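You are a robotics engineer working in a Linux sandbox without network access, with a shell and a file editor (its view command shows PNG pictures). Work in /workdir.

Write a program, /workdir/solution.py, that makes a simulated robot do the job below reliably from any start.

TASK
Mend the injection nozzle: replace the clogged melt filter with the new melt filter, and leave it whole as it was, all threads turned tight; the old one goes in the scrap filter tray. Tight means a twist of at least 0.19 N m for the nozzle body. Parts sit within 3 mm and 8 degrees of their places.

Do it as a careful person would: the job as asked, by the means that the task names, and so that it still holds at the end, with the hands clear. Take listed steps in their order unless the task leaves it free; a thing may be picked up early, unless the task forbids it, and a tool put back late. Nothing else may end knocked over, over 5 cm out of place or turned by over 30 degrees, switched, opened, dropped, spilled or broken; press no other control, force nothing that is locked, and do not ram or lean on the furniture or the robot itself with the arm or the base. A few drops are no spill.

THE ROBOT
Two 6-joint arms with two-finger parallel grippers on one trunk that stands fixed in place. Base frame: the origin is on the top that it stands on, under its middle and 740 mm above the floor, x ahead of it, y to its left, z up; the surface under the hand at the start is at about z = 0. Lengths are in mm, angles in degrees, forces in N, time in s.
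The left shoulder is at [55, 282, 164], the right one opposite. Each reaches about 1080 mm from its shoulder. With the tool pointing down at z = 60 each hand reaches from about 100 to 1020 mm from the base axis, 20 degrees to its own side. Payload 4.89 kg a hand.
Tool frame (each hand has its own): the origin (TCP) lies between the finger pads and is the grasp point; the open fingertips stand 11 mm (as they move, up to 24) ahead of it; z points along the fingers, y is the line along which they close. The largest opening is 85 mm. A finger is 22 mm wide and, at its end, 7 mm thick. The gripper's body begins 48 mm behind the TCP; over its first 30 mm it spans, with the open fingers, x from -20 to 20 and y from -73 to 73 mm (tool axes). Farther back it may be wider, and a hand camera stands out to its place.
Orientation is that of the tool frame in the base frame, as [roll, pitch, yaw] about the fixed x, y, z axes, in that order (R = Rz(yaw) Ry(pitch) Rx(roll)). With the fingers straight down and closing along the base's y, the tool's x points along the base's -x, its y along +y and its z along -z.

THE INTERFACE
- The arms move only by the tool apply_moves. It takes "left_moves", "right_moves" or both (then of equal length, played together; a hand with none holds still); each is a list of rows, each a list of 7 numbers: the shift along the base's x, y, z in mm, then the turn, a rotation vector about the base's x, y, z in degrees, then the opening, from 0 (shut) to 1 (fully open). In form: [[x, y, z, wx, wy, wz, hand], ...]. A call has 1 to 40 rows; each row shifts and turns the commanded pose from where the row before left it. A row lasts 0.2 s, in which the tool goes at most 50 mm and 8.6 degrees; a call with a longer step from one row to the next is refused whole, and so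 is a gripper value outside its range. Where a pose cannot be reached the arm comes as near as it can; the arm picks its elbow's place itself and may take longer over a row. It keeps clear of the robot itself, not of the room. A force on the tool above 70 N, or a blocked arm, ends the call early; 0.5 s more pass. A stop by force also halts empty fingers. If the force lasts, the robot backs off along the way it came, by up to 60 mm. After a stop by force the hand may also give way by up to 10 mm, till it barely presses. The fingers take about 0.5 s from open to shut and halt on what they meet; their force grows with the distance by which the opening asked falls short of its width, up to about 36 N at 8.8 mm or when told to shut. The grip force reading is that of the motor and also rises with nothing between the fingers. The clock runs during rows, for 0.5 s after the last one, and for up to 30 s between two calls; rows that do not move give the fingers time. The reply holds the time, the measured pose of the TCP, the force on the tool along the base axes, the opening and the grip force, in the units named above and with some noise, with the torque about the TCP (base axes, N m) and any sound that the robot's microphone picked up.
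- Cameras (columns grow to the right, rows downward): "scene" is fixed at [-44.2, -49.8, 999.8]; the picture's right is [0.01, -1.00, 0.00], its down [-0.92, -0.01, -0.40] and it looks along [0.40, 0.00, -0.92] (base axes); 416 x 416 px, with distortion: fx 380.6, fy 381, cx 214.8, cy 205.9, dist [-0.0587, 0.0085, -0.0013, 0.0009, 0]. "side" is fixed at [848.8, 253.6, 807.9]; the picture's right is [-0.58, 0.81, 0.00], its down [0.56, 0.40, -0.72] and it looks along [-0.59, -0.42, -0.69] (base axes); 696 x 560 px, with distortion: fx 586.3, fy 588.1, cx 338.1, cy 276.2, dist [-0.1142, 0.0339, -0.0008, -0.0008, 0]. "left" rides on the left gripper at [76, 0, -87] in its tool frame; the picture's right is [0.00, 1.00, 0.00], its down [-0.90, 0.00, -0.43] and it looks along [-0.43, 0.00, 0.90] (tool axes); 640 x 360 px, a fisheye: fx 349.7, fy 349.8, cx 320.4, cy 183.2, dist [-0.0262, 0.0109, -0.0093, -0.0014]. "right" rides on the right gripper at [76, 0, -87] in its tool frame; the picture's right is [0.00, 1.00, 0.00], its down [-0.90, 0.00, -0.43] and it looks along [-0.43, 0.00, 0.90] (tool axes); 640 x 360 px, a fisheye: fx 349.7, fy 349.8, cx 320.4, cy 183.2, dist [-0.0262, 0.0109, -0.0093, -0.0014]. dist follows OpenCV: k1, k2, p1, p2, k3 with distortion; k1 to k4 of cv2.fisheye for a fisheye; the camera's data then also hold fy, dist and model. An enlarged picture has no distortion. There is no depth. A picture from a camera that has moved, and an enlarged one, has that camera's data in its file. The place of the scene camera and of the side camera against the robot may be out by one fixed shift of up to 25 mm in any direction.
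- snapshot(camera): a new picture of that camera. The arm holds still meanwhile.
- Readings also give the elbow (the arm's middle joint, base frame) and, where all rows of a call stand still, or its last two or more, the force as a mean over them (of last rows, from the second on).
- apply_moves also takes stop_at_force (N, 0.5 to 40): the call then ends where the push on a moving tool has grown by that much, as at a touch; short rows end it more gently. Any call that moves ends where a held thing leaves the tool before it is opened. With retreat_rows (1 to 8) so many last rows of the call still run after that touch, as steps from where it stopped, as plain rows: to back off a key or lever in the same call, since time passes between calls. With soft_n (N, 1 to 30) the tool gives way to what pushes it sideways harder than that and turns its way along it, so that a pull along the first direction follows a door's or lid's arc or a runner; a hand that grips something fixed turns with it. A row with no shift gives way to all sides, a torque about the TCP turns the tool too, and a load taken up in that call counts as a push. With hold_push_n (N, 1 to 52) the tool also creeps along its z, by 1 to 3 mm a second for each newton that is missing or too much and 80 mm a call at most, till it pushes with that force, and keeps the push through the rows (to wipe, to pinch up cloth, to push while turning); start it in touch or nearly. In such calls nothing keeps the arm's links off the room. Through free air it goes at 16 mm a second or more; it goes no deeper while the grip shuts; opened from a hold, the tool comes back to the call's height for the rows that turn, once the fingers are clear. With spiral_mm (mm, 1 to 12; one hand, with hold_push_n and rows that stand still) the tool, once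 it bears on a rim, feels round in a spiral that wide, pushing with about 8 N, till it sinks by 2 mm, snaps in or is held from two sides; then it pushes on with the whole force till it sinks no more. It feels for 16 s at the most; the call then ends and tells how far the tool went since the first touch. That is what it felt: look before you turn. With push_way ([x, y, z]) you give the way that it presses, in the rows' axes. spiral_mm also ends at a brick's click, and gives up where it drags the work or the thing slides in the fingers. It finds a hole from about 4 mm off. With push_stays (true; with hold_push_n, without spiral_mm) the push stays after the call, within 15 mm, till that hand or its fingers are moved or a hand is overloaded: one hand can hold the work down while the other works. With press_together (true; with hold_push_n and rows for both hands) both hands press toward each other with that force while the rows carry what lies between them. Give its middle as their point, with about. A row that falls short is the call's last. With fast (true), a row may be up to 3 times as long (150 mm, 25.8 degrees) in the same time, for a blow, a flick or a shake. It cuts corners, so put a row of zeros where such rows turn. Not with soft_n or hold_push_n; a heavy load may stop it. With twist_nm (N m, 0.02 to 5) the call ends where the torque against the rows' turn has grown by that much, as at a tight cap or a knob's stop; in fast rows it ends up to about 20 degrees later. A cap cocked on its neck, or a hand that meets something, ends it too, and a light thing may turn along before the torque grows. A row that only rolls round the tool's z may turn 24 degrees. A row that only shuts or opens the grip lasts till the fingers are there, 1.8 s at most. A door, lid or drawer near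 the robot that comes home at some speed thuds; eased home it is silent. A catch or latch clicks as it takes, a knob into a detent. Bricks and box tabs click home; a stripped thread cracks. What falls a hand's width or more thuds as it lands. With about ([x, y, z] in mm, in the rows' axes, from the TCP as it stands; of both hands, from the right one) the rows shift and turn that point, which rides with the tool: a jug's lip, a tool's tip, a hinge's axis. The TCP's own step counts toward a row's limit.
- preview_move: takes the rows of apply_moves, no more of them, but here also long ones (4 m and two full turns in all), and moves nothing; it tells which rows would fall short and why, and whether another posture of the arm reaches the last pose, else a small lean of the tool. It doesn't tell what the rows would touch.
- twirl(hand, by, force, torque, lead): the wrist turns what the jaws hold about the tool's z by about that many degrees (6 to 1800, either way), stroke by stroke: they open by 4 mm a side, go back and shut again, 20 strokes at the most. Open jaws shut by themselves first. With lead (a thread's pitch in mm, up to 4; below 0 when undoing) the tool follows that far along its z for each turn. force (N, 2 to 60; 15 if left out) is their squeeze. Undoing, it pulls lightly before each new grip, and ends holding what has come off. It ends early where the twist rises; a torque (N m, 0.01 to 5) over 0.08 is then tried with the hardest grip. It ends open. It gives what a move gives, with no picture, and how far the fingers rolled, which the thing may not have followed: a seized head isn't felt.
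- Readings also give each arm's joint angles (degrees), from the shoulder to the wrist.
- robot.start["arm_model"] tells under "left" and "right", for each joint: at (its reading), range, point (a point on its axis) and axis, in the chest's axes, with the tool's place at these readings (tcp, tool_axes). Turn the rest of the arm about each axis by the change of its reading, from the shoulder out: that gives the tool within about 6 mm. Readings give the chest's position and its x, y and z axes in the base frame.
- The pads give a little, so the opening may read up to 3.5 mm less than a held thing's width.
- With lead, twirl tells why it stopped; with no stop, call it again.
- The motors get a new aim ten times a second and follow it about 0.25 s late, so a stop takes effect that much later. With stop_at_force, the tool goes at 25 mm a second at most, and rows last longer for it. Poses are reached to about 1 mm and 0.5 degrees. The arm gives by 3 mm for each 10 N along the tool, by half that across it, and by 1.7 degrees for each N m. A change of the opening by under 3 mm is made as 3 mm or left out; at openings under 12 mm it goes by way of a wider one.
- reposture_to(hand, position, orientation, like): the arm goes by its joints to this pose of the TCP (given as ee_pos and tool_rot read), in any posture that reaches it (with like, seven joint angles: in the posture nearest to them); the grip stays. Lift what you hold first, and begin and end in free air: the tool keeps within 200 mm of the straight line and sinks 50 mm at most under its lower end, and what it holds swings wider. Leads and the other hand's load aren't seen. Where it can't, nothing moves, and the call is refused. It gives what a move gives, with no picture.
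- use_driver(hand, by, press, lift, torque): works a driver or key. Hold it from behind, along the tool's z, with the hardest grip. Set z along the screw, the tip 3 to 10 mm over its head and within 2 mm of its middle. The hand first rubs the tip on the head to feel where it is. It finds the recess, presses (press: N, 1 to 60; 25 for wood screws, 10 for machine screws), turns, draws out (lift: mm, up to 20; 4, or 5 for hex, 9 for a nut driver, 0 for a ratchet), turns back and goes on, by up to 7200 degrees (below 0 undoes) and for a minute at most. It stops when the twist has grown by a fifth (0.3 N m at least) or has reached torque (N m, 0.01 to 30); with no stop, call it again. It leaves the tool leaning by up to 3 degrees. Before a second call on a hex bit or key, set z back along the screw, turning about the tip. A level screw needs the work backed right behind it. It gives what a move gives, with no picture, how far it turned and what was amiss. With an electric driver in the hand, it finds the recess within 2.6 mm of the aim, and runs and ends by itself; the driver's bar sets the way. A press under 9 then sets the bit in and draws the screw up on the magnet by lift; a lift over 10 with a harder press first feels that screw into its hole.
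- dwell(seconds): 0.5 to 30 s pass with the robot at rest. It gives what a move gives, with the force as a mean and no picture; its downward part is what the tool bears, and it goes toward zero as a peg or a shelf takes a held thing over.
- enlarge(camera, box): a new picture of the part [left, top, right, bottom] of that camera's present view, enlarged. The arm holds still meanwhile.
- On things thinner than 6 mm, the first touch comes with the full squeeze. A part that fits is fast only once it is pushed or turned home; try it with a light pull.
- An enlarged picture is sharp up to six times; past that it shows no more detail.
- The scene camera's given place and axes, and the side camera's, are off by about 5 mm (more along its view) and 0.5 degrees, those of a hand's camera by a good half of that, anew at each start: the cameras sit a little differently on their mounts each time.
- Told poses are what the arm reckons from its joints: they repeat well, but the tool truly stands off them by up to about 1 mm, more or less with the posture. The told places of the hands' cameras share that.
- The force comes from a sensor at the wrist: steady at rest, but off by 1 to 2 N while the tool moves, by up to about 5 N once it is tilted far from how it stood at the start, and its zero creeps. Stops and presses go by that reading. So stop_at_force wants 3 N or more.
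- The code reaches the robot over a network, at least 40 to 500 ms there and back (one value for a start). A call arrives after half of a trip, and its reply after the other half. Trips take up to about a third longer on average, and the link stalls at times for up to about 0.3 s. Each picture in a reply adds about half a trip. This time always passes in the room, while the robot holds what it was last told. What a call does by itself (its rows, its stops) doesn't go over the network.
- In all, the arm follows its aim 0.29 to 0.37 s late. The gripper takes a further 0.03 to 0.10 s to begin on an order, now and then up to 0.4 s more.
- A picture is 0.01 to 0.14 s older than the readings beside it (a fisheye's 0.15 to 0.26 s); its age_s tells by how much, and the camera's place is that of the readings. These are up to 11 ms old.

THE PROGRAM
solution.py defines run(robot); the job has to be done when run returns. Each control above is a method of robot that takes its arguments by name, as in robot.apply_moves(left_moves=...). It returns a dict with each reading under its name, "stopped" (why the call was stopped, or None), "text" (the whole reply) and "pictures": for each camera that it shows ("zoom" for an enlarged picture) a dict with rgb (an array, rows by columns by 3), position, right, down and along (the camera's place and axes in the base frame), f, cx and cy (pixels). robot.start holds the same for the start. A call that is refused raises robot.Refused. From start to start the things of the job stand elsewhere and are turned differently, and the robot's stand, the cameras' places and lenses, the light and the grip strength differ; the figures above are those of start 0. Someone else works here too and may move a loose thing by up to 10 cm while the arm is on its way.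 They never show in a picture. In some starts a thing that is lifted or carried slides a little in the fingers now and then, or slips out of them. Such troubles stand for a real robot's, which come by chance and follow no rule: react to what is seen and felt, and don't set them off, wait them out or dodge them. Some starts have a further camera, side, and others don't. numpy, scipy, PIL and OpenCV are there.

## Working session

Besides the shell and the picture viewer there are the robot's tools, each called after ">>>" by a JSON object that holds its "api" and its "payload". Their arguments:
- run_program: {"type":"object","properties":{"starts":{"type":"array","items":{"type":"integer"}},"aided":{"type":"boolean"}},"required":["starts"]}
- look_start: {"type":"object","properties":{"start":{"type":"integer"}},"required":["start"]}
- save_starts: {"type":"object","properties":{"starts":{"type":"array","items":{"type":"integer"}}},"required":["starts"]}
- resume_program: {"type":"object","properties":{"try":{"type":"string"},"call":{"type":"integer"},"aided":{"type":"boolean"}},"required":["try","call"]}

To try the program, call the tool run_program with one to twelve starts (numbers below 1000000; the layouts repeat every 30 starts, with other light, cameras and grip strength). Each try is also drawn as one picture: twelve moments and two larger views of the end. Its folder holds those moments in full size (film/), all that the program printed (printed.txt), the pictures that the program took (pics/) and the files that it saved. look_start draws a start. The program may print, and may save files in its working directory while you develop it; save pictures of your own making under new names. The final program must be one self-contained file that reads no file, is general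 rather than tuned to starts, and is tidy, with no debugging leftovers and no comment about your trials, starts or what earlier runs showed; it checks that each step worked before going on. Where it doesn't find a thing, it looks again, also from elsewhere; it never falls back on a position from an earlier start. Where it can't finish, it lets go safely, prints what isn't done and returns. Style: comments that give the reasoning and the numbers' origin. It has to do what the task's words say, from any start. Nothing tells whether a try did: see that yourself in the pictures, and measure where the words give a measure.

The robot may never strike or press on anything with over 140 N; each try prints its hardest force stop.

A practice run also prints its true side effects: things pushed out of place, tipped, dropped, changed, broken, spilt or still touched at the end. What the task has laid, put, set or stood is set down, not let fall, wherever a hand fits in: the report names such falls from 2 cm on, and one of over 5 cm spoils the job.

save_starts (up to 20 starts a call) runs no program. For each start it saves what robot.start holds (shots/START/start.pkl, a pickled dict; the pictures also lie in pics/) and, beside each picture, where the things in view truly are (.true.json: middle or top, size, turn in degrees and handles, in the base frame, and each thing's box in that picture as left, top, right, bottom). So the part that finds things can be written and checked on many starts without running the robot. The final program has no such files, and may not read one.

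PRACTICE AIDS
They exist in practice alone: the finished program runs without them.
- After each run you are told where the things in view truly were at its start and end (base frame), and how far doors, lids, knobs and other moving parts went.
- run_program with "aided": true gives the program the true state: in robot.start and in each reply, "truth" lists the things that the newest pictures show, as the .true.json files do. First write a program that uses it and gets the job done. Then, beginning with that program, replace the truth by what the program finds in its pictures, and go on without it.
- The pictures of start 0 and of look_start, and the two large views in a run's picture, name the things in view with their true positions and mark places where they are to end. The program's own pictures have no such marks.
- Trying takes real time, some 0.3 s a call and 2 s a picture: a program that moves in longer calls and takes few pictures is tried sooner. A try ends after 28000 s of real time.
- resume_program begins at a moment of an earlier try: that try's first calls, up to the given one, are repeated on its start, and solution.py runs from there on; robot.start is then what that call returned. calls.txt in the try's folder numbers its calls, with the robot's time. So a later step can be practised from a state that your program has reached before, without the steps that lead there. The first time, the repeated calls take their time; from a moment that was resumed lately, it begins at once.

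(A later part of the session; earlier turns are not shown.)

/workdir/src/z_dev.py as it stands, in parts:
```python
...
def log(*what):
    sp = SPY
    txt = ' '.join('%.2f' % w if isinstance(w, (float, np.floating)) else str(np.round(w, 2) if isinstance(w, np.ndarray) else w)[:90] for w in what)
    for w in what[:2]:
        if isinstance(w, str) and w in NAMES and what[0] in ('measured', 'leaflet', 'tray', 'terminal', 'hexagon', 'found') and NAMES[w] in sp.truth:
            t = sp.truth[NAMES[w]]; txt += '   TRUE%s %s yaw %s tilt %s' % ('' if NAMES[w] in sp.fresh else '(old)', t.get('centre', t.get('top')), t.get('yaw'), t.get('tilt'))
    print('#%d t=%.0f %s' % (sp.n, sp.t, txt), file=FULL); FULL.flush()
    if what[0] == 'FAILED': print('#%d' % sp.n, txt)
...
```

>>> {"api": "run_program", "payload": {"starts": [35,37,41,43,45,48,55,59,30,33,36,44], "aided": true}}

```text
start 35: the program ran to its end; ended at 1060 s after 443 calls; force stops 0; side effects: none; picture: runs/030_start35/film.png
truly, at the start (base frame, mm): new melt filter middle [719.0, 412.0, 23.0], turned 17.0 degrees; heater band middle [853.0, 190.0, 78.0], turned 90.0 degrees; nozzle body middle [850.0, 190.0, 85.0], turned 90.0 degrees; scrap top [988.0, 38.0, 4.0], turned 112.0 degrees; nozzle leaflet middle [626.0, 151.0, 133.0], turned 110.0 degrees; parts bin middle [500.0, 710.0, 60.0], turned 91.0 degrees; parts bin middle [500.0, -330.0, 60.0], turned 91.0 degrees
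truly, at the end (base frame, mm): new melt filter middle [719.0, 412.0, 23.0], turned 17.0 degrees; heater band middle [928.0, 310.0, 16.0], turned 101.0 degrees; nozzle body middle [760.0, 280.0, 45.0], turned 130.0 degrees; clogged melt filter middle [391.0, -309.0, 13.0], turned -42.0 degrees; scrap top [988.0, 38.0, 4.0], turned 112.0 degrees; parts bin middle [480.0, -353.0, 60.0], turned 90.0 degrees; brass bush middle [557.0, -315.0, 15.0], turned -2.0 degrees; brass bush middle [556.0, -353.0, 15.0], turned -1.0 degrees; scrap filter tray middle [988.0, 38.0, 13.0], turned 112.0 degrees; brass bush middle [555.0, -395.0, 15.0], turned -1.0 degrees; brass bush middle [503.0, -395.0, 15.0], turned -2.0 degrees; nozzle leaflet middle [626.0, 151.0, 133.0], turned 110.0 degrees; filter block middle [860.0, 390.0, 9.0], turned 90.0 degrees
#91 FAILED scrap_old_filter the clogged filter left the fingers
#117 FAILED scrap_old_filter the clogged filter is not where it was
#170 FAILED scrap_old_filter the clogged filter left the fingers
#230 FAILED scrap_old_filter the scrap tray does not stay put
#236 FAILED scrap_old_filter the clogged filter left the fingers
#309 FAILED scrap_old_filter the clogged filter left the fingers
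#363 FAILED scrap_old_filter the clogged filter left the fingers
#436 FAILED scrap_old_filter the scrap tray does not stay put
Stopped because the scrap tray does not stay put. Not done: put the clogged filter in the scrap tray; put the new filter in; screw the nozzle body on tight; put the heater band back; take the hands clear.

start 37: the program ran to its end; ended at 250 s after 95 calls; force stops 0; side effects: none; picture: runs/030_start37/film.png
truly, at the start (base frame, mm): new melt filter middle [826.0, 111.0, 23.0], turned 125.0 degrees; heater band middle [853.0, 190.0, 78.0], turned 90.0 degrees; nozzle body middle [850.0, 190.0, 85.0], turned 90.0 degrees; scrap top [852.0, -90.0, 4.0], turned 81.0 degrees; parts bin middle [500.0, -330.0, 60.0], turned 91.0 degrees; brass bush middle [574.0, -290.0, 15.0], turned 0.0 degrees; brass bush middle [576.0, -329.0, 15.0], turned 0.0 degrees; nozzle leaflet middle [639.0, 73.0, 133.0], turned 101.0 degrees; brass bush middle [524.0, -372.0, 15.0], turned 0.0 degrees; brass bush middle [576.0, -371.0, 15.0], turned 0.0 degrees
truly, at the end (base frame, mm): new melt filter middle [826.0, 111.0, 23.0], turned 125.0 degrees; heater band middle [857.0, 322.0, 20.0], turned -85.0 degrees; nozzle body middle [850.0, 190.0, 91.0], turned 129.0 degrees; scrap top [852.0, -90.0, 4.0], turned 81.0 degrees; nozzle leaflet middle [639.0, 73.0, 133.0], turned 101.0 degrees; filter block middle [860.0, 390.0, 9.0], turned 90.0 degrees; parts bin middle [500.0, -330.0, 60.0], turned 91.0 degrees; scrap filter tray middle [852.0, -90.0, 13.0], turned 81.0 degrees; brass bush middle [574.0, -290.0, 15.0], turned 0.0 degrees; brass bush middle [576.0, -329.0, 15.0], turned 0.0 degrees; brass bush middle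 [524.0, -372.0, 15.0], turned 0.0 degrees; brass bush middle [576.0, -371.0, 15.0], turned 0.0 degrees
#37 FAILED take_off_band the heater band left the fingers
#76 FAILED take_off_body there is no room for the left arm
#78 FAILED take_off_body there is no room for the left arm
#80 FAILED take_off_body there is no room for the left arm
#82 FAILED take_off_body there is no room for the left arm
#84 FAILED take_off_body there is no room for the left arm
#86 FAILED take_off_body there is no room for the left arm
#88 FAILED take_off_body there is no room for the left arm
#90 FAILED take_off_body there is no room for the left arm
Stopped because there is no room for the left arm. Not done: unscrew the nozzle body; put the clogged filter in the scrap tray; put the new filter in; screw the nozzle body on tight; put the heater band back; take the hands clear.

start 41: the program ran to its end; ended at 258 s after 106 calls; force stops 0; side effects: nz clogged was dropped, not set down; picture: runs/030_start41/film.png
truly, at the start (base frame, mm): new melt filter middle [930.0, 169.0, 23.0], turned -81.0 degrees; heater band middle [853.0, 190.0, 78.0], turned 90.0 degrees; nozzle body middle [850.0, 190.0, 85.0], turned 90.0 degrees; scrap top [958.0, -23.0, 4.0], turned 100.0 degrees; nozzle leaflet middle [582.0, 279.0, 133.0], turned 76.0 degrees; brass bush middle [574.0, -290.0, 15.0], turned 0.0 degrees; parts bin middle [500.0, -330.0, 60.0], turned 91.0 degrees; brass bush middle [576.0, -329.0, 15.0], turned 0.0 degrees; brass bush middle [576.0, -371.0, 15.0], turned 0.0 degrees; brass bush middle [524.0, -372.0, 15.0], turned 0.0 degrees
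truly, at the end (base frame, mm): new melt filter middle [950.0, 196.0, 9.0], turned -37.0 degrees; heater band middle [853.0, 55.0, 16.0], turned 83.0 degrees; nozzle body middle [731.0, 145.0, 45.0], turned 130.0 degrees; clogged melt filter middle [962.0, 104.0, 9.0], turned 179.0 degrees; scrap top [958.0, -23.0, 4.0], turned 100.0 degrees; scrap filter tray middle [958.0, -23.0, 13.0], turned 100.0 degrees; filter block middle [860.0, 390.0, 9.0], turned 90.0 degrees; nozzle leaflet middle [582.0, 279.0, 133.0], turned 76.0 degrees; parts bin middle [500.0, -330.0, 60.0], turned 91.0 degrees; brass bush middle [574.0, -290.0, 15.0], turned 0.0 degrees; brass bush middle [576.0, -329.0, 15.0], turned 0.0 degrees; brass bush middle [524.0, -372.0, 15.0], turned 0.0 degrees; brass bush middle [576.0, -371.0, 15.0], turned 0.0 degrees
#91 FAILED scrap_old_filter the clogged filter left the fingers
#105 FAILED scrap_old_filter neither hand reaches the clogged filter
#105 FAILED scrap_old_filter neither hand reaches the clogged filter
#105 FAILED scrap_old_filter neither hand reaches the clogged filter
#105 FAILED scrap_old_filter neither hand reaches the clogged filter
#105 FAILED scrap_old_filter neither hand reaches the clogged filter
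#105 FAILED scrap_old_filter neither hand reaches the clogged filter
#105 FAILED scrap_old_filter neither hand reaches the clogged filter
Stopped because neither hand reaches the clogged filter. Not done: put the clogged filter in the scrap tray; put the new filter in; screw the nozzle body on tight; put the heater band back; take the hands clear.

start 43: the program ran to its end; ended at 3554 s after 1342 calls; force stops 0; side effects: nz filter on the floor; picture: runs/030_start43/film.png
truly, at the start (base frame, mm): new melt filter middle [949.0, 191.0, 23.0], turned 92.0 degrees; heater band middle [853.0, 190.0, 78.0], turned 90.0 degrees; nozzle body middle [850.0, 190.0, 85.0], turned 90.0 degrees; scrap top [1003.0, 43.0, 4.0], turned 110.0 degrees; nozzle leaflet middle [681.0, 102.0, 133.0], turned 84.0 degrees; brass bush middle [574.0, -290.0, 15.0], turned 0.0 degrees; parts bin middle [500.0, -330.0, 60.0], turned 91.0 degrees; brass bush middle [576.0, -329.0, 15.0], turned 0.0 degrees; brass bush middle [576.0, -371.0, 15.0], turned 0.0 degrees; brass bush middle [524.0, -372.0, 15.0], turned 0.0 degrees
truly, at the end (base frame, mm): new melt filter middle [1070.0, 449.0, -731.0], turned -111.0 degrees; heater band middle [928.0, 312.0, 16.0], turned 102.0 degrees; nozzle body middle [825.0, 305.0, 19.0], turned 180.0 degrees; clogged melt filter middle [996.0, 61.0, 27.0], turned 128.0 degrees; scrap top [1003.0, 43.0, 4.0], turned 110.0 degrees; scrap filter tray middle [1003.0, 43.0, 13.0], turned 110.0 degrees; nozzle leaflet middle [652.0, 101.0, 133.0], turned 93.0 degrees; filter block middle [860.0, 390.0, 9.0], turned 90.0 degrees
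#73 FAILED take_off_body the nozzle body left the fingers
#122 FAILED fit_new_filter the new filter left the fingers
#299 FAILED fit_new_filter the new filter is not in sight
#474 FAILED fit_new_filter the new filter is not in sight
#649 FAILED fit_new_filter the new filter is not in sight
#822 FAILED fit_new_filter the new filter is not in sight
#993 FAILED fit_new_filter the new filter is not in sight
#1166 FAILED fit_new_filter the new filter is not in sight
#1341 FAILED fit_new_filter the new filter is not in sight
Stopped because the new filter is not in sight. Not done: put the new filter in; screw the nozzle body on tight; put the heater band back; take the hands clear.

start 45: the program ran to its end; ended at 464 s after 186 calls; force stops 0; side effects: none; picture: runs/030_start45/film.png
truly, at the start (base frame, mm): new melt filter middle [856.0, 92.0, 23.0], turned 145.0 degrees; heater band middle [853.0, 190.0, 78.0], turned 90.0 degrees; nozzle body middle [850.0, 190.0, 85.0], turned 90.0 degrees; scrap top [869.0, -53.0, 4.0], turned 94.0 degrees; nozzle leaflet middle [669.0, 132.0, 133.0], turned 93.0 degrees; parts bin middle [500.0, -330.0, 60.0], turned 91.0 degrees; brass bush middle [574.0, -290.0, 15.0], turned 0.0 degrees; brass bush middle [576.0, -329.0, 15.0], turned 0.0 degrees; parts bin middle [500.0, 710.0, 60.0], turned 91.0 degrees
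truly, at the end (base frame, mm): new melt filter middle [836.0, 59.0, 23.0], turned 146.0 degrees; heater band middle [928.0, 295.0, 16.0], turned 101.0 degrees; nozzle body middle [776.0, 414.0, 45.0], turned 140.0 degrees; clogged melt filter middle [868.0, -54.0, 27.0], turned 72.0 degrees; scrap top [869.0, -55.0, 4.0], turned 94.0 degrees; nozzle leaflet middle [669.0, 132.0, 133.0], turned 93.0 degrees; scrap filter tray middle [869.0, -55.0, 13.0], turned 94.0 degrees; filter block middle [860.0, 390.0, 9.0], turned 90.0 degrees; parts bin middle [500.0, -330.0, 60.0], turned 91.0 degrees; brass bush middle [574.0, -290.0, 15.0], turned 0.0 degrees; brass bush middle [576.0, -329.0, 15.0], turned 0.0 degrees; brass bush middle [524.0, -372.0, 15.0], turned 0.0 degrees; brass bush middle [576.0, -371.0, 15.0], turned 0.0 degrees
#85 FAILED scrap_old_filter the clogged filter left the fingers
#141 FAILED fit_new_filter the new filter does not go home
#147 FAILED fit_new_filter the new filter found no footing
#153 FAILED fit_new_filter the new filter found no footing
#159 FAILED fit_new_filter the new filter found no footing
#165 FAILED fit_new_filter the new filter found no footing
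#171 FAILED fit_new_filter the new filter found no footing
#177 FAILED fit_new_filter the new filter found no footing
#183 FAILED fit_new_filter the new filter found no footing
Stopped because the new filter found no footing. Not done: put the new filter in; screw the nozzle body on tight; put the heater band back; take the hands clear.

start 48: the program ran to its end; ended at 4546 s after 1159 calls; force stops 1, the hardest at 107 N; side effects: none; picture: runs/030_start48/film.png
truly, at the start (base frame, mm): new melt filter middle [194.0, -137.0, 23.0], turned 80.0 degrees; heater band middle [197.0, -40.0, 78.0], turned -90.0 degrees; nozzle body middle [200.0, -40.0, 85.0], turned -90.0 degrees; scrap top [66.0, 177.0, 4.0], turned -62.0 degrees; nozzle leaflet middle [366.0, -1.0, 133.0], turned -85.0 degrees; parts bin middle [550.0, -560.0, 60.0], turned -89.0 degrees; sealing ring middle [552.0, -531.0, 8.0], turned 180.0 degrees; sealing ring middle [491.0, -532.0, 8.0], turned -180.0 degrees; sealing ring middle [549.0, -588.0, 8.0], turned 180.0 degrees; sealing ring middle [490.0, -586.0, 8.0], turned -180.0 degrees
truly, at the end (base frame, mm): new melt filter middle [194.0, -137.0, 23.0], turned 80.0 degrees; heater band middle [123.0, 65.0, 16.0], turned -101.0 degrees; nozzle body middle [288.0, 111.0, 19.0], turned 169.0 degrees; clogged melt filter middle [200.0, -40.0, 65.0], turned -90.0 degrees; scrap top [66.0, 177.0, 4.0], turned -62.0 degrees; nozzle leaflet middle [405.0, 7.0, 133.0], turned -93.0 degrees; filter block middle [190.0, -240.0, 9.0], turned -90.0 degrees; scrap filter tray middle [66.0, 177.0, 13.0], turned -62.0 degrees
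#39 FAILED take_off_band the heater band left the fingers
#92 FAILED take_off_body the nozzle body left the fingers
#168 FAILED take_off_body the left arm did not get where it was sent (stopped in row 23 (left hand): the force on th
#337 FAILED take_off_body the nozzle body is not in sight
#502 FAILED take_off_body the nozzle body is not in sight
#661 FAILED take_off_body the nozzle body is not in sight
#824 FAILED take_off_body the nozzle body is not in sight
#991 FAILED take_off_body the nozzle body is not in sight
#1159 FAILED take_off_body the nozzle body is not in sight
Stopped because the nozzle body is not in sight. Not done: unscrew the nozzle body; put the clogged filter in the scrap tray; put the new filter in; screw the nozzle body on tight; put the heater band back; take the hands clear.

start 55: the program ran to its end; ended at 918 s after 407 calls; force stops 0; side effects: none; picture: runs/030_start55/film.png
truly, at the start (base frame, mm): new melt filter middle [222.0, -381.0, 23.0], turned 104.0 degrees; heater band middle [297.0, -140.0, 78.0], turned -90.0 degrees; nozzle body middle [300.0, -140.0, 85.0], turned -90.0 degrees; scrap top [213.0, 96.0, 4.0], turned -102.0 degrees; sealing ring middle [591.0, -632.0, 8.0], turned 180.0 degrees; sealing ring middle [589.0, -686.0, 8.0], turned 180.0 degrees; nozzle leaflet middle [494.0, -180.0, 133.0], turned -78.0 degrees; parts bin middle [650.0, -660.0, 60.0], turned -89.0 degrees; sealing ring middle [651.0, -632.0, 8.0], turned 180.0 degrees; filter block middle [290.0, -340.0, 9.0], turned -90.0 degrees; sealing ring middle [649.0, -688.0, 8.0], turned 180.0 degrees
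truly, at the end (base frame, mm): 
#50 FAILED take_off_band the heater band left the fingers
#106 FAILED take_off_body the nozzle body left the fingers
#141 FAILED scrap_old_filter the clogged filter left the fingers
#271 FAILED slide_on_band the heater band did not stay where it was put

start 59: the program ran to its end; ended at 1988 s after 751 calls; force stops 0; side effects: none; picture: runs/030_start59/film.png
truly, at the start (base frame, mm): new melt filter middle [281.0, -237.0, 23.0], turned -164.0 degrees; heater band middle [247.0, -140.0, 78.0], turned -90.0 degrees; nozzle body middle [250.0, -140.0, 85.0], turned -90.0 degrees; scrap top [156.0, 62.0, 4.0], turned -126.0 degrees; nozzle leaflet middle [422.0, -89.0, 133.0], turned -93.0 degrees; sealing ring middle [541.0, -632.0, 8.0], turned -180.0 degrees; parts bin middle [600.0, -660.0, 60.0], turned -89.0 degrees; sealing ring middle [602.0, -631.0, 8.0], turned 180.0 degrees; sealing ring middle [540.0, -686.0, 8.0], turned -180.0 degrees; sealing ring middle [599.0, -688.0, 8.0], turned 180.0 degrees; filter block middle [240.0, -340.0, 9.0], turned -90.0 degrees
truly, at the end (base frame, mm): new melt filter middle [309.0, -226.0, 9.0], turned 177.0 degrees; heater band middle [218.0, -20.0, 16.0], turned -81.0 degrees; nozzle body middle [129.0, -110.0, 45.0], turned -69.0 degrees; clogged melt filter middle [157.0, 63.0, 27.0], turned -86.0 degrees; scrap top [156.0, 62.0, 4.0], turned -126.0 degrees; nozzle leaflet middle [422.0, -89.0, 133.0], turned -93.0 degrees; filter block middle [240.0, -340.0, 9.0], turned -90.0 degrees; scrap filter tray middle [156.0, 62.0, 13.0], turned -126.0 degrees
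#90 FAILED scrap_old_filter the clogged filter left the fingers
#125 FAILED fit_new_filter the new filter left the fingers
#323 FAILED fit_new_filter the new filter is not in sight
#508 FAILED fit_new_filter the new filter is not in sight
#696 FAILED fit_new_filter the new filter is not in sight
#750 FAILED fit_new_filter neither hand reaches the new filter
#750 FAILED fit_new_filter neither hand reaches the new filter
#750 FAILED fit_new_filter neither hand reaches the new filter
#750 FAILED fit_new_filter neither hand reaches the new filter
Stopped because neither hand reaches the new filter. Not done: put the new filter in; screw the nozzle body on tight; put the heater band back; take the hands clear.

start 30: the program ran to its end; ended at 662 s after 300 calls; force stops 0; side effects: none; picture: runs/030_start30/film.png
truly, at the start (base frame, mm): new melt filter middle [313.0, 41.0, 23.0], turned -177.0 degrees; heater band middle [297.0, -40.0, 78.0], turned -90.0 degrees; nozzle body middle [300.0, -40.0, 85.0], turned -90.0 degrees; scrap top [205.0, 104.0, 4.0], turned -79.0 degrees; nozzle leaflet middle [468.0, -115.0, 133.0], turned -96.0 degrees; brass bush middle [576.0, 440.0, 15.0], turned 180.0 degrees; filter block middle [290.0, -240.0, 9.0], turned -90.0 degrees; parts bin middle [650.0, 480.0, 60.0], turned -89.0 degrees; brass bush middle [574.0, 479.0, 15.0], turned 180.0 degrees; brass bush middle [574.0, 520.0, 15.0], turned 180.0 degrees; brass bush middle [626.0, 522.0, 15.0], turned 180.0 degrees; parts bin middle [650.0, -560.0, 60.0], turned -89.0 degrees
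truly, at the end (base frame, mm): new melt filter middle [300.0, -40.0, 65.0], turned 174.0 degrees; heater band middle [119.0, -188.0, 16.0], turned -171.0 degrees; nozzle body middle [300.0, -40.0, 85.0], turned 28.0 degrees; clogged melt filter middle [115.0, -62.0, 27.0], turned -89.0 degrees; scrap top [133.0, -83.0, 4.0], turned -33.0 degrees; nozzle leaflet middle [468.0, -115.0, 133.0], turned -96.0 degrees; scrap filter tray middle [133.0, -83.0, 13.0], turned -33.0 degrees; filter block middle [290.0, -240.0, 9.0], turned -90.0 degrees
#70 FAILED take_off_body the nozzle body left the fingers
#108 FAILED scrap_old_filter the clogged filter left the fingers
#169 FAILED scrap_old_filter the clogged filter is not where it was
#187 FAILED scrap_old_filter the clogged filter is not where it was
#205 FAILED scrap_old_filter the clogged filter is not where it was
#300 FAILED slide_on_band neither hand reaches the heater band
#300 FAILED slide_on_band neither hand reaches the heater band
#300 FAILED slide_on_band neither hand reaches the heater band
#300 FAILED slide_on_band neither hand reaches the heater band
#300 FAILED slide_on_band neither hand reaches the heater band
#300 FAILED slide_on_band neither hand reaches the heater band
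#300 FAILED slide_on_band neither hand reaches the heater band
#300 FAILED slide_on_band neither hand reaches the heater band
Stopped because neither hand reaches the heater band. Not done: put the heater band back; take the hands clear.

start 33: the program ran to its end; ended at 786 s after 377 calls; force stops 0; side effects: none; picture: runs/030_start33/film.png
truly, at the start (base frame, mm): new melt filter middle [238.0, -120.0, 23.0], turned 147.0 degrees; heater band middle [247.0, -40.0, 78.0], turned -90.0 degrees; nozzle body middle [250.0, -40.0, 85.0], turned -90.0 degrees; scrap top [169.0, 213.0, 4.0], turned -100.0 degrees; nozzle leaflet middle [553.0, -42.0, 133.0], turned -71.0 degrees; brass bush middle [526.0, 440.0, 15.0], turned 180.0 degrees; parts bin middle [600.0, 480.0, 60.0], turned -89.0 degrees; brass bush middle [524.0, 479.0, 15.0], turned 180.0 degrees; brass bush middle [524.0, 520.0, 15.0], turned 180.0 degrees; brass bush middle [576.0, 522.0, 15.0], turned 180.0 degrees
truly, at the end (base frame, mm): new melt filter middle [250.0, -40.0, 65.0], turned 156.0 degrees; heater band middle [248.0, -40.0, 78.0], turned -89.0 degrees; nozzle body middle [250.0, -40.0, 85.0], turned 147.0 degrees; clogged melt filter middle [169.0, 193.0, 27.0], turned 59.0 degrees; scrap top [170.0, 212.0, 4.0], turned -99.0 degrees; nozzle leaflet middle [553.0, -42.0, 133.0], turned -71.0 degrees
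#35 FAILED take_off_band the heater band left the fingers
#95 FAILED take_off_body the nozzle body left the fingers
#158 FAILED scrap_old_filter the clogged filter left the fingers
#236 FAILED fit_new_filter the new filter left the fingers

start 36: the program ran to its end; ended at 227 s after 97 calls; force stops 0; side effects: none; picture: runs/030_start36/film.png
truly, at the start (base frame, mm): new melt filter middle [259.0, -18.0, 23.0], turned -164.0 degrees; heater band middle [247.0, 60.0, 78.0], turned -90.0 degrees; nozzle body middle [250.0, 60.0, 85.0], turned -90.0 degrees; scrap top [130.0, 190.0, 4.0], turned -98.0 degrees; nozzle leaflet middle [454.0, -36.0, 133.0], turned -77.0 degrees; parts bin middle [600.0, 580.0, 60.0], turned -89.0 degrees; brass bush middle [526.0, 540.0, 15.0], turned 180.0 degrees; brass bush middle [524.0, 579.0, 15.0], turned 180.0 degrees; brass bush middle [524.0, 620.0, 15.0], turned 180.0 degrees; brass bush middle [576.0, 622.0, 15.0], turned 180.0 degrees
truly, at the end (base frame, mm): new melt filter middle [259.0, -18.0, 23.0], turned -164.0 degrees; heater band middle [265.0, 193.0, 16.0], turned -66.0 degrees; nozzle body middle [132.0, 44.0, 45.0], turned -63.0 degrees; clogged melt filter middle [190.0, 176.0, 9.0], turned -27.0 degrees; scrap top [130.0, 190.0, 4.0], turned -98.0 degrees; scrap filter tray middle [130.0, 190.0, 13.0], turned -98.0 degrees; nozzle leaflet middle [454.0, -36.0, 133.0], turned -77.0 degrees; filter block middle [240.0, -140.0, 9.0], turned -90.0 degrees
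#85 FAILED scrap_old_filter the clogged filter left the fingers
#96 FAILED scrap_old_filter neither hand reaches the clogged filter
#96 FAILED scrap_old_filter neither hand reaches the clogged filter
#96 FAILED scrap_old_filter neither hand reaches the clogged filter
#96 FAILED scrap_old_filter neither hand reaches the clogged filter
#96 FAILED scrap_old_filter neither hand reaches the clogged filter
#96 FAILED scrap_old_filter neither hand reaches the clogged filter
#96 FAILED scrap_old_filter neither hand reaches the clogged filter
Stopped because neither hand reaches the clogged filter. Not done: put the clogged filter in the scrap tray; put the new filter in; screw the nozzle body on tight; put the heater band back; take the hands clear.

start 44: the program ran to its end; ended at 885 s after 385 calls; force stops 0; side effects: none; picture: runs/030_start44/film.png
truly, at the start (base frame, mm): new melt filter middle [93.0, -154.0, 23.0], turned 7.0 degrees; heater band middle [197.0, 10.0, 78.0], turned -90.0 degrees; nozzle body middle [200.0, 10.0, 85.0], turned -90.0 degrees; scrap top [162.0, 212.0, 4.0], turned -85.0 degrees; nozzle leaflet middle [474.0, 15.0, 133.0], turned -70.0 degrees; parts bin middle [550.0, 530.0, 60.0], turned -89.0 degrees; brass bush middle [474.0, 529.0, 15.0], turned 180.0 degrees; parts bin middle [550.0, -510.0, 60.0], turned -89.0 degrees; sealing ring middle [551.0, -481.0, 8.0], turned 180.0 degrees; sealing ring middle [491.0, -482.0, 8.0], turned 180.0 degrees; brass bush middle [474.0, 570.0, 15.0], turned 180.0 degrees; brass bush middle [526.0, 572.0, 15.0], turned 180.0 degrees
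truly, at the end (base frame, mm): new melt filter middle [200.0, 10.0, 65.0], turned 23.0 degrees; heater band middle [198.0, 10.0, 78.0], turned 87.0 degrees; nozzle body middle [200.0, 10.0, 85.0], turned -37.0 degrees; clogged melt filter middle [163.0, 190.0, 27.0], turned -75.0 degrees; scrap top [162.0, 212.0, 4.0], turned -85.0 degrees; parts bin middle [550.0, -510.0, 60.0], turned -89.0 degrees; sealing ring middle [489.0, -536.0, 8.0], turned 180.0 degrees
#73 FAILED take_off_body the nozzle body left the fingers
#150 FAILED fit_new_filter the new filter left the fingers
#200 FAILED screw_on_body the nozzle body left the fingers
#238 FAILED screw_on_body the nozzle body left the fingers
#305 FAILED slide_on_band the heater band left the fingers
```

```bash
cd /workdir && cat > sh.sh <<'EOF'
#!/bin/sh
# sh.sh run from to : compact log
awk -v a=$2 -v b=$3 '{ if (match($0,/#[0-9]+/)) {n=substr($0,RSTART+1,RLENGTH-1)+0}; if (n>=a && n<=b) print }' runs/$1/log.txt | grep -v "stops so far\| undo \| do up " | sed -e 's/ t=[0-9]*//' -e 's/  */ /g' -e 's/ need .*//' -e 's/\.0\([], ]\)/\1/g' -e 's/ sight \[[^]]*\]//' | if [ -z "$4" ]; then grep -v " travel "; else cat; fi | cut -c1-150
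EOF
chmod +x sh.sh; echo 37; ./sh.sh 030_start37 35 78; echo 45; ./sh.sh 030_start45 84 150
```

```text
37
#35 lifted heater band [ 0.6 -0.1 -1.4] 42.50 None
#35 parking heater band [ 939. 293.3 27.6 -149.5 0.1]
 #37 apply_moves ['heard: thud']
#37 LETGO heater band [921.4 272.8 88.5] 0.00
#37 FAILED take_off_band the heater band left the fingers
#43 candidate [858.4 317.8 21.5 0. 0. 0.4]
#49 found heater band [855.9 318.2 21.1 5. -0.6] 0.47 TRUE [857, 322, 20] yaw -85 tilt 90
#49 burnt 0.00
#49 STEP take_off_body
#53 measured nozzle body [849.2 188.9 40. ] 0.70 off [0.1 0.6 0. ] TRUE [850, 190, 85] yaw 90 tilt 0
#53 hexagon 0.00 0.68 was 0.00 TRUE [850, 190, 85] yaw 90 tilt 0
#57 took nozzle body 34.70 [-0.1 0.5 0.6 -0.2 0.2] [2.7 3. 0. ]
#63 took nozzle body 34.70 [-0.5 0.1 -0.6 0.1 0.3] [ 1.3 -0.1 0.8]
#68 took nozzle body 34.70 [-0.5 0.2 0.2 -0. 0.1] [-2.7 2.6 0.7]
#73 took nozzle body 34.70 [0.1 0.7 0.3 0.2 0.1] [2.9 2.1 0.3]
#76 lifted nozzle body [ 0.9 0.5 -5.2] 34.70 None
#76 FAILED take_off_body there is no room for the left arm
#78 lifted nozzle body [ 1.5 0.5 -5.3] 34.70 None
#78 FAILED take_off_body there is no room for the left arm
45
#85 LETGO clogged filter [866.6 0.1 53.5] 0.00
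#85 FAILED scrap_old_filter the clogged filter left the fingers
#93 candidate [869.6 69.1 23. 0. 90. 0.6]
#99 found clogged filter [868.9 69.4 21.6 0. 90. ] 0.56 TRUE [868, 71, 23] yaw 76 tilt 0
#99 burnt 1.00
#105 measured clogged filter [867.1 70.1 0. ] 0.59 off [-1.8 0.8 0. ] TRUE [868, 71, 23] yaw 76 tilt 0
#109 took clogged filter 18.10 [0.4 0.2 0.3 0.1 0.2] [0.3 0.2 0.9]
#110 lifted clogged filter [ 0. -0.1 -0.8] 17.60 None
#113 tray [863.4 -58.4 90. ] 0.42 known [868.4 -53.4 93.8] 0.37 TRUE [869, -55, 4] yaw 94 tilt None
#115 lowered clogged filter 0.30 [868.3 -53.3 47.6 -89.2 30.1] [0. 0.5 0.7] 17.60 True
#118 measured clogged filter [866.9 -53.7 4. ] 0.60 off [-1.4 -0.2 0. ] TRUE [868, -54, 27] yaw 72 tilt 0
#118 STEP fit_new_filter
#122 measured new filter [864.8 94.9 0. ] 0.56 off [8.4 3.8 0. ] TRUE [865, 96, 23] yaw 149 tilt 0
#128 measured new filter [865.3 94.4 0. ] 0.62 off [ 0.5 -0.5 0. ] TRUE [865, 96, 23] yaw 149 tilt 0
#131 took new filter 17.60 [0.1 0. 1. 0. 0.1] [-0.2 -0.2 0.5]
#132 lifted new filter [-0.3 -0.2 -1.4] 17.60 None
#134 LETGO new filter kept
#139 lowered new filter 8.80 [850.9 188.8 94.8 98.1 10.3] [ 0.4 -0.7 2.1] 17.60 True
 #140 apply_moves ['the left tool went since the first touch: [-2.5, -0.4, -0.2]']
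#140 spiral 8.90 [-3.1 -0.8 8.9 -0.5 0.1] [ 1.5 -2.3 7.5]
 #141 apply_moves ['the left tool went since the first touch: [4.7, 1.6, -0.1]']
#141 spiral 8.70 [ 1.6 0.7 8.7 -0. -0.1] [ 2.2 -0.7 7.2]
#141 FAILED fit_new_filter the new filter does not go home
#143 lifted new filter [-0.3 -0.2 -1.1] 17.60 None
#143 parking new filter [835.9 69.2 45. 89.7 10.1]
#147 lowered new filter -6.60 [836.2 68.3 37.4 89.8 10.1] [-0.5 0.2 3.2] 17.60 False
#147 FAILED fit_new_filter the new filter found no footing
#149 lifted new filter [-0.6 -0.3 -1.1] 17.60 None
#149 parking new filter [835.9 69.2 45. 89.7 10.1]
```

```bash
cd /workdir && cat build.sh && wc -l src/*.py && cat src/a_base.py src/b_flat.py
```

```text
#!/bin/sh
# ./build.sh [extra files]; with no extra files the log lines are stripped
cd /workdir/src
if [ -z "$1" ]; then cat a_base.py b_flat.py c_round.py d_arm.py e_cell.py f_look.py g_job.py | grep -v '^ *log(' > ../solution.py
else cat a_base.py b_flat.py c_round.py d_arm.py e_cell.py f_look.py g_job.py "$@" > ../solution.py; fi
python3 -m py_compile ../solution.py
  167 src/a_base.py
   92 src/b_flat.py
  222 src/c_round.py
  278 src/d_arm.py
  202 src/e_cell.py
  234 src/f_look.py
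  464 src/g_job.py
   37 src/x1.py
   79 src/z_dev.py
   30 src/z_drop.py
   48 src/z_res.py
 1853 total
"""Replace the melt filter of an injection nozzle.

The nozzle stands tip up on a fixture. Its heater band slides off upward, its body unscrews from a threaded
stub, and the filter stands loose in that stub. So, as the leaflet draws it: band off, body off, old filter
into the scrap tray, new filter in, body on and tight, band on.

Every place is found in the pictures, and looked at again from close by just before a hand goes there. Only the
things' sizes and colours are given; they were measured in the hand cameras' pictures. Moves are planned against
a model of both arms and of all that was found. Each step checks its result, and is tried again from wherever
its part then is. Lengths are in mm and angles in degrees, in the base frame.
"""

import collections
import contextlib
import itertools
import math

import cv2
import numpy as np
from scipy.optimize import least_squares
from scipy.spatial.transform import Rotation

UP = np.array([0.0, 0.0, 1.0])
TABLE_COLOUR = (0.22, 0.42, 4.7)  # logarithms of red/green, green/blue and green, in an average picture


class Failed(Exception):
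    """A step that could not be done; the text says which."""


def turn(axis, degrees):
    """Rotation matrices about one base axis, for one angle or an array of them."""
    a = np.radians(np.asarray(degrees, float))
    i, j = {"x": (1, 2), "y": (2, 0), "z": (0, 1)}[axis]
    m = np.zeros(a.shape + (3, 3)) + np.eye(3)
    m[..., i, i] = m[..., j, j] = np.cos(a)
    m[..., j, i] = np.sin(a)
    m[..., i, j] = -np.sin(a)
    return m


def wrap(degrees, period=360.0):
    return (degrees + period / 2) % period - period / 2


def bearing(axis):
    """Compass direction of a unit vector, and its angle from the upright."""
    return np.degrees([math.atan2(axis[1], axis[0]), math.acos(axis[2])])


def ramp(x, low, high):
    return np.clip((x - low) / (high - low), 0.0, 1.0)


def grid(*axes):
    """Every combination of the given values, one per row."""
    return np.stack(np.meshgrid(*axes, indexing="ij"), -1).reshape(-1, len(axes)).astype(float)


def span(reach, step):
    n = int(round(reach / step))
    return np.arange(-n, n + 1) * float(step)


class View:
    """A picture and the camera that took it. The views of one camera share how the table last looked in it."""

    def __init__(self, data, trim=np.zeros(6), table=None):
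        self.data = data
        self.table = list(TABLE_COLOUR) if table is None else table
        self.rgb = np.asarray(data["rgb"])
        self.clear = np.ones(self.rgb.shape[:2], np.float32)
        self.maps, self.edge_maps = {}, {}
        self.retrim(trim)

    def retrim(self, trim):
        """Correct the told place of the camera: a shift (mm) and a turn (degrees) in its own axes."""
        axes = np.column_stack([self.data[k] for k in ("right", "down", "along")]).astype(float)
        self.origin = np.asarray(self.data["position"], float) + axes @ trim[:3]
        self.axes = axes @ Rotation.from_rotvec(trim[3:], degrees=True).as_matrix()

    def pixels(self, points):
        d = self.data
        p = (np.asarray(points, np.float32) - self.origin.astype(np.float32)) @ self.axes.astype(np.float32)
        x, y, z = p[..., 0], p[..., 1], np.maximum(p[..., 2], 1.0)
        k = [float(c) for c in d.get("dist", ())]
        if d.get("model") == "fisheye":
            r = np.maximum(np.hypot(x, y), 1e-6)
            t = np.arctan2(r, z)
            s = np.minimum(t * t, 1.5)
            gain = t * (1 + s * (k[0] + s * (k[1] + s * (k[2] + s * k[3])))) / r
            a, b = x * gain, y * gain
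        else:
            a, b = x / z, y / z
            if k:
                s = np.minimum(a * a + b * b, 1.5)  # the polynomial folds back far outside the picture
                gain = 1 + s * (k[0] + s * (k[1] + s * k[4]))
                a, b = (a * gain + 2 * k[2] * a * b + k[3] * (s + 2 * a * a),
                        b * gain + 2 * k[3] * a * b + k[2] * (s + 2 * b * b))
        return np.stack([d["f"] * a + d["cx"], d.get("fy", d["f"]) * b + d["cy"]], -1).astype(np.float32)

    def scale(self, point):
        """Pixels per mm at a point."""
        offset = np.asarray(point, float) - self.origin
        return self.data["f"] / (np.linalg.norm(offset) if self.data.get("model") else offset @ self.axes[:, 2])

    def hide(self, centres, radii):
        """Mark what these balls cover as not worth looking at."""
        depth = (centres - self.origin) @ self.axes[:, 2]
        uv = self.pixels(centres)
        sizes = self.data["f"] * radii / np.maximum(depth, 1)
        for (u, v), size in zip(uv[depth > 30], sizes[depth > 30]):
            cv2.circle(self.clear, (int(u), int(v)), int(size), 0, -1)

    @staticmethod
    def read(image, uv):
        """Values of an image at pixel positions of shape (rows, columns, 2); 0 outside it."""
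        return np.concatenate([cv2.remap(image, np.ascontiguousarray(uv[i:i + 30000]), None, cv2.INTER_LINEAR)
                               for i in range(0, len(uv), 30000)])  # the most rows that OpenCV takes

    def colour(self, name):
        """How well each pixel fits a material, 0 to 1.

        Log ratios of the channels do not change with exposure or shadow. In (red/green, green/blue)
        the teal paint lies near (-0.7, 0.05), the red tray near (1.5, 0.2), paper near (0.03, 0.05),
        steel near (0.06, 0.17) and the burnt crust of the clogged filter near (0.25, 0.25), once the
        brown table is put at (0.28, 0.45). The ramps lie about halfway between these.
        """
        if not self.maps:
            r, g, b = np.log(cv2.GaussianBlur(self.rgb.astype(np.float32), (0, 0), 0.8) + 6).transpose(2, 0, 1)
            rg, gb = r - g, g - b
            brown = (rg > 0.08) & (rg < 0.55) & (gb > np.maximum(rg + 0.08, 0.22)) & (gb < 0.8)
            if brown.mean() > 0.12:  # only the table is that wide, so it tells the colour cast and the exposure
                self.table[:] = [np.median(channel[brown]) for channel in (rg, gb, g)]
            rg0, gb0, g0 = self.table
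            rg, gb = rg - rg0 + 0.28, gb - gb0 + 0.45
            lit = ramp(g - g0, -1.5, -1.0)
            self.maps.update(
                redness=rg,
                white=ramp(b - g0 + gb0, 0.1, 0.8) * ramp(-np.abs(rg + gb - 0.2), -0.5, -0.3),
                teal=ramp(-rg, 0.08, 0.3) * ramp(gb, -0.35, -0.15) * ramp(g0 - g, -0.3, 0.0),
                red=ramp(rg, 0.65, 0.95) * ramp(-gb, -0.9, -0.6),
                paper=ramp(-np.abs(rg + gb - 0.1), -0.4, -0.25) * ramp(g - g0, -0.4, 0.0),
                burnt=ramp(-np.abs(rg - 0.28), -0.16, -0.09) * ramp(rg - gb, -0.12, -0.06) * ramp(g0 - g, 0.15, 0.4),
                table=ramp(-np.hypot(rg - 0.28, 0.7 * (gb - 0.45)), -0.26, -0.14) * lit)
            self.maps["foreign"] = 1 - np.max([self.maps[k] for k in ("table", "teal", "red")], 0)
        return self.maps[name].astype(np.float32, copy=False)

    def edges(self, blur):
        """Edge map as (cos, sin) of twice the gradient's angle, scaled from 0 (flat) to 1 (a stark edge)."""
        blur = 0.7 * 1.15 ** round(math.log(max(blur / 0.7, 1), 1.15))
        if blur not in self.edge_maps:
            self.edge_maps = dict(list(self.edge_maps.items())[-4:])  # they are large, so few are kept
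            image = np.log(cv2.GaussianBlur(self.rgb.astype(np.float32), (0, 0), blur) + 12)
            gx, gy = (cv2.Sobel(image, cv2.CV_32F, *order) * (blur / 8) for order in ((1, 0), (0, 1)))
            xx, yy, xy = (gx * gx).sum(2), (gy * gy).sum(2), (gx * gy).sum(2)
            strength = np.sqrt(xx + yy) + 1e-6
            gain = 1 / (strength * (strength + 0.08))  # a step of about 12 % in brightness counts half
            self.edge_maps[blur] = np.dstack([(xx - yy) * gain, 2 * xy * gain]).astype(np.float32)
        return self.edge_maps[blur]

    def along_edges(self, points, tangents, blur):
        """Agreement (-1 to 1) of the picture's edges with lines through points, and how far each is in sight."""
        uv = self.pixels(points)
        du, dv = np.moveaxis(self.pixels(points + 0.3 * tangents) - uv, -1, 0)
        cos, sin = np.moveaxis(self.read(self.edges(blur), uv), -1, 0)
        return (cos * (dv * dv - du * du) - sin * 2 * du * dv) / (du * du + dv * dv + 1e-9), self.read(self.clear, uv)


# Things known by their colours. A pattern is a list of (material, weight, points in the thing's axes).

def rectangle(half_u, half_v, z, step):
    """Points along the edge of a level rectangle."""
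    u = np.linspace(-half_u, half_u, int(2 * half_u / step) + 2)
    v = np.linspace(-half_v, half_v, int(2 * half_v / step) + 2)[1:-1]
    return np.vstack([grid(u, [-half_v, half_v], [z]), grid([-half_u, half_u], v, [z])])


def on_board(points):
    """From (across, down) on the leaflet's sheet to its own axes: 420 x 303 mm, leaning back 30 degrees."""
    across, down = np.asarray(points, float).T
    return np.column_stack([across - 210, 55 - 0.5 * down, 263 - 0.866 * down])


PLATE = [("teal", 1.0, rectangle(56, 36, 11, 18)),  # 124 x 84 mm, 11 mm thick
         ("table", 0.6, rectangle(74, 54, 0, 30)),
         ("teal", -0.6, rectangle(70, 50, 8, 24)),
         ("teal", -0.2, grid([-10, 10], [-10, 10], [50]))]
SCREWED = [("teal", 1.0, np.vstack([grid([-59, -45, 45, 59], [-32, 32], [12]),  # the same plate, by its four screws
                                    grid([-52, 52], [-39, -25, 25, 39], [12])])),
           ("teal", -1.0, grid([-54.5, -49.5, 49.5, 54.5], [-34.5, -29.5, 29.5, 34.5], [13])),
           ("teal", -0.5, rectangle(65, 45, 8, 20))]
TRAY = [("red", 1.0, np.vstack([rectangle(63, 43, 24, 20), rectangle(62, 42, 1, 20), rectangle(30, 15, 4, 30)])),
        ("red", -0.5, rectangle(73, 53, 12, 20))]  # 130 x 90 x 25 mm
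BLOCK = [("paper", 1.0, np.vstack([rectangle(41, 16, 18, 10), grid([0], [-8, 0, 8], [18])])),  # 90 x 40 x 18 mm
         ("table", 0.7, rectangle(57, 32, 5, 16)),
         ("paper", -0.5, rectangle(53, 28, 12, 16))]
# The leaflet is blank paper between its drawings, with none round it and the table in front.
DRAWINGS = on_board(np.vstack([[(35, 108), (119, 108), (77, 125), (176, 261), (248, 261), (212, 279)],
                               grid([297, 320, 376, 400], [204, 236, 268])]))  # the pictures of the teal plate
LEAFLET = [("teal", 0.3, DRAWINGS), ("paper", -0.4, DRAWINGS),
           ("paper", 0.8, on_board(np.vstack([grid([12, 142, 275], [55, 110, 160, 215, 285]),
                                              grid([408], [75, 115, 155]), grid([60, 170, 250], [190]),
                                              grid([310, 370], [15, 294]), grid([100, 180], [65])]))),
           ("paper", -0.3, on_board(np.vstack([grid([-12, 432], np.linspace(20, 290, 6)),
                                               grid(np.linspace(10, 410, 8), [-14, 320])]))),
           ("table", 0.3, on_board(grid(np.linspace(10, 410, 8), [325])))]


def shown(views, material, points):
    """How well points (rows, columns, 3) fit a material, over the views that show them."""
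    total, count = 0.0, 0.0
    for view in views:
        uv = view.pixels(points)
        clear = view.read(view.clear, uv)
        total, count = total + clear * view.read(view.colour(material), uv), count + clear
    return total / np.maximum(count, 1)


def pattern_score(views, pattern, poses):
    """Fit of a pattern at poses (x, y, yaw), about 1 where it is seen whole."""
    scores = []
    for part in np.array_split(poses, len(poses) // 5000 + 1):
        axes = turn("z", part[:, 2]).transpose(0, 2, 1).astype(np.float32)
        origin = (part * (1, 1, 0))[:, None].astype(np.float32)
        scores.append(sum(weight * shown(views, material, points.astype(np.float32) @ axes + origin).mean(1)
                          for material, weight, points in pattern))
    return np.concatenate(scores) / sum(max(weight, 0) for _, weight, _ in pattern)


def peaks(poses, scores, count, apart):
    """The best poses that lie well apart from each other."""
    found, scores = [], scores.copy()
    while len(found) < count and np.isfinite(scores.max()):
        found.append(poses[np.argmax(scores)])
        scores[np.linalg.norm(poses[:, :2] - found[-1][:2], axis=1) < apart] = -np.inf
    return found


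def climb(score, pose, steps, rounds):
    """Search round a pose on ever finer grids; returns the best pose and its score."""
    steps = np.array(steps, float)
    for _ in range(rounds):
        poses = pose + grid(*[span(2 * s, s) if s else [0] for s in steps])
        scores = score(poses)
        pose = poses[scores > scores.max() - 1e-4].mean(0)  # colour scores have flat tops
        steps /= 2
    return pose, float(scores.max())


def find_pattern(views, pattern, centre, reach, yaws, step=12):
    """Best (x, y, yaw) of a pattern within reach of a centre, and its score."""
    def score(poses):
        return pattern_score(views, pattern, poses)

    poses = grid(centre[0] + span(reach, step), centre[1] + span(reach, step), yaws)
    turn_step = (yaws[1] - yaws[0]) / 2
    return max((climb(score, pose, (step / 2, step / 2, turn_step), 3)
                for pose in peaks(poses, score(poses), 5, 3 * step)), key=lambda found: found[1])
```

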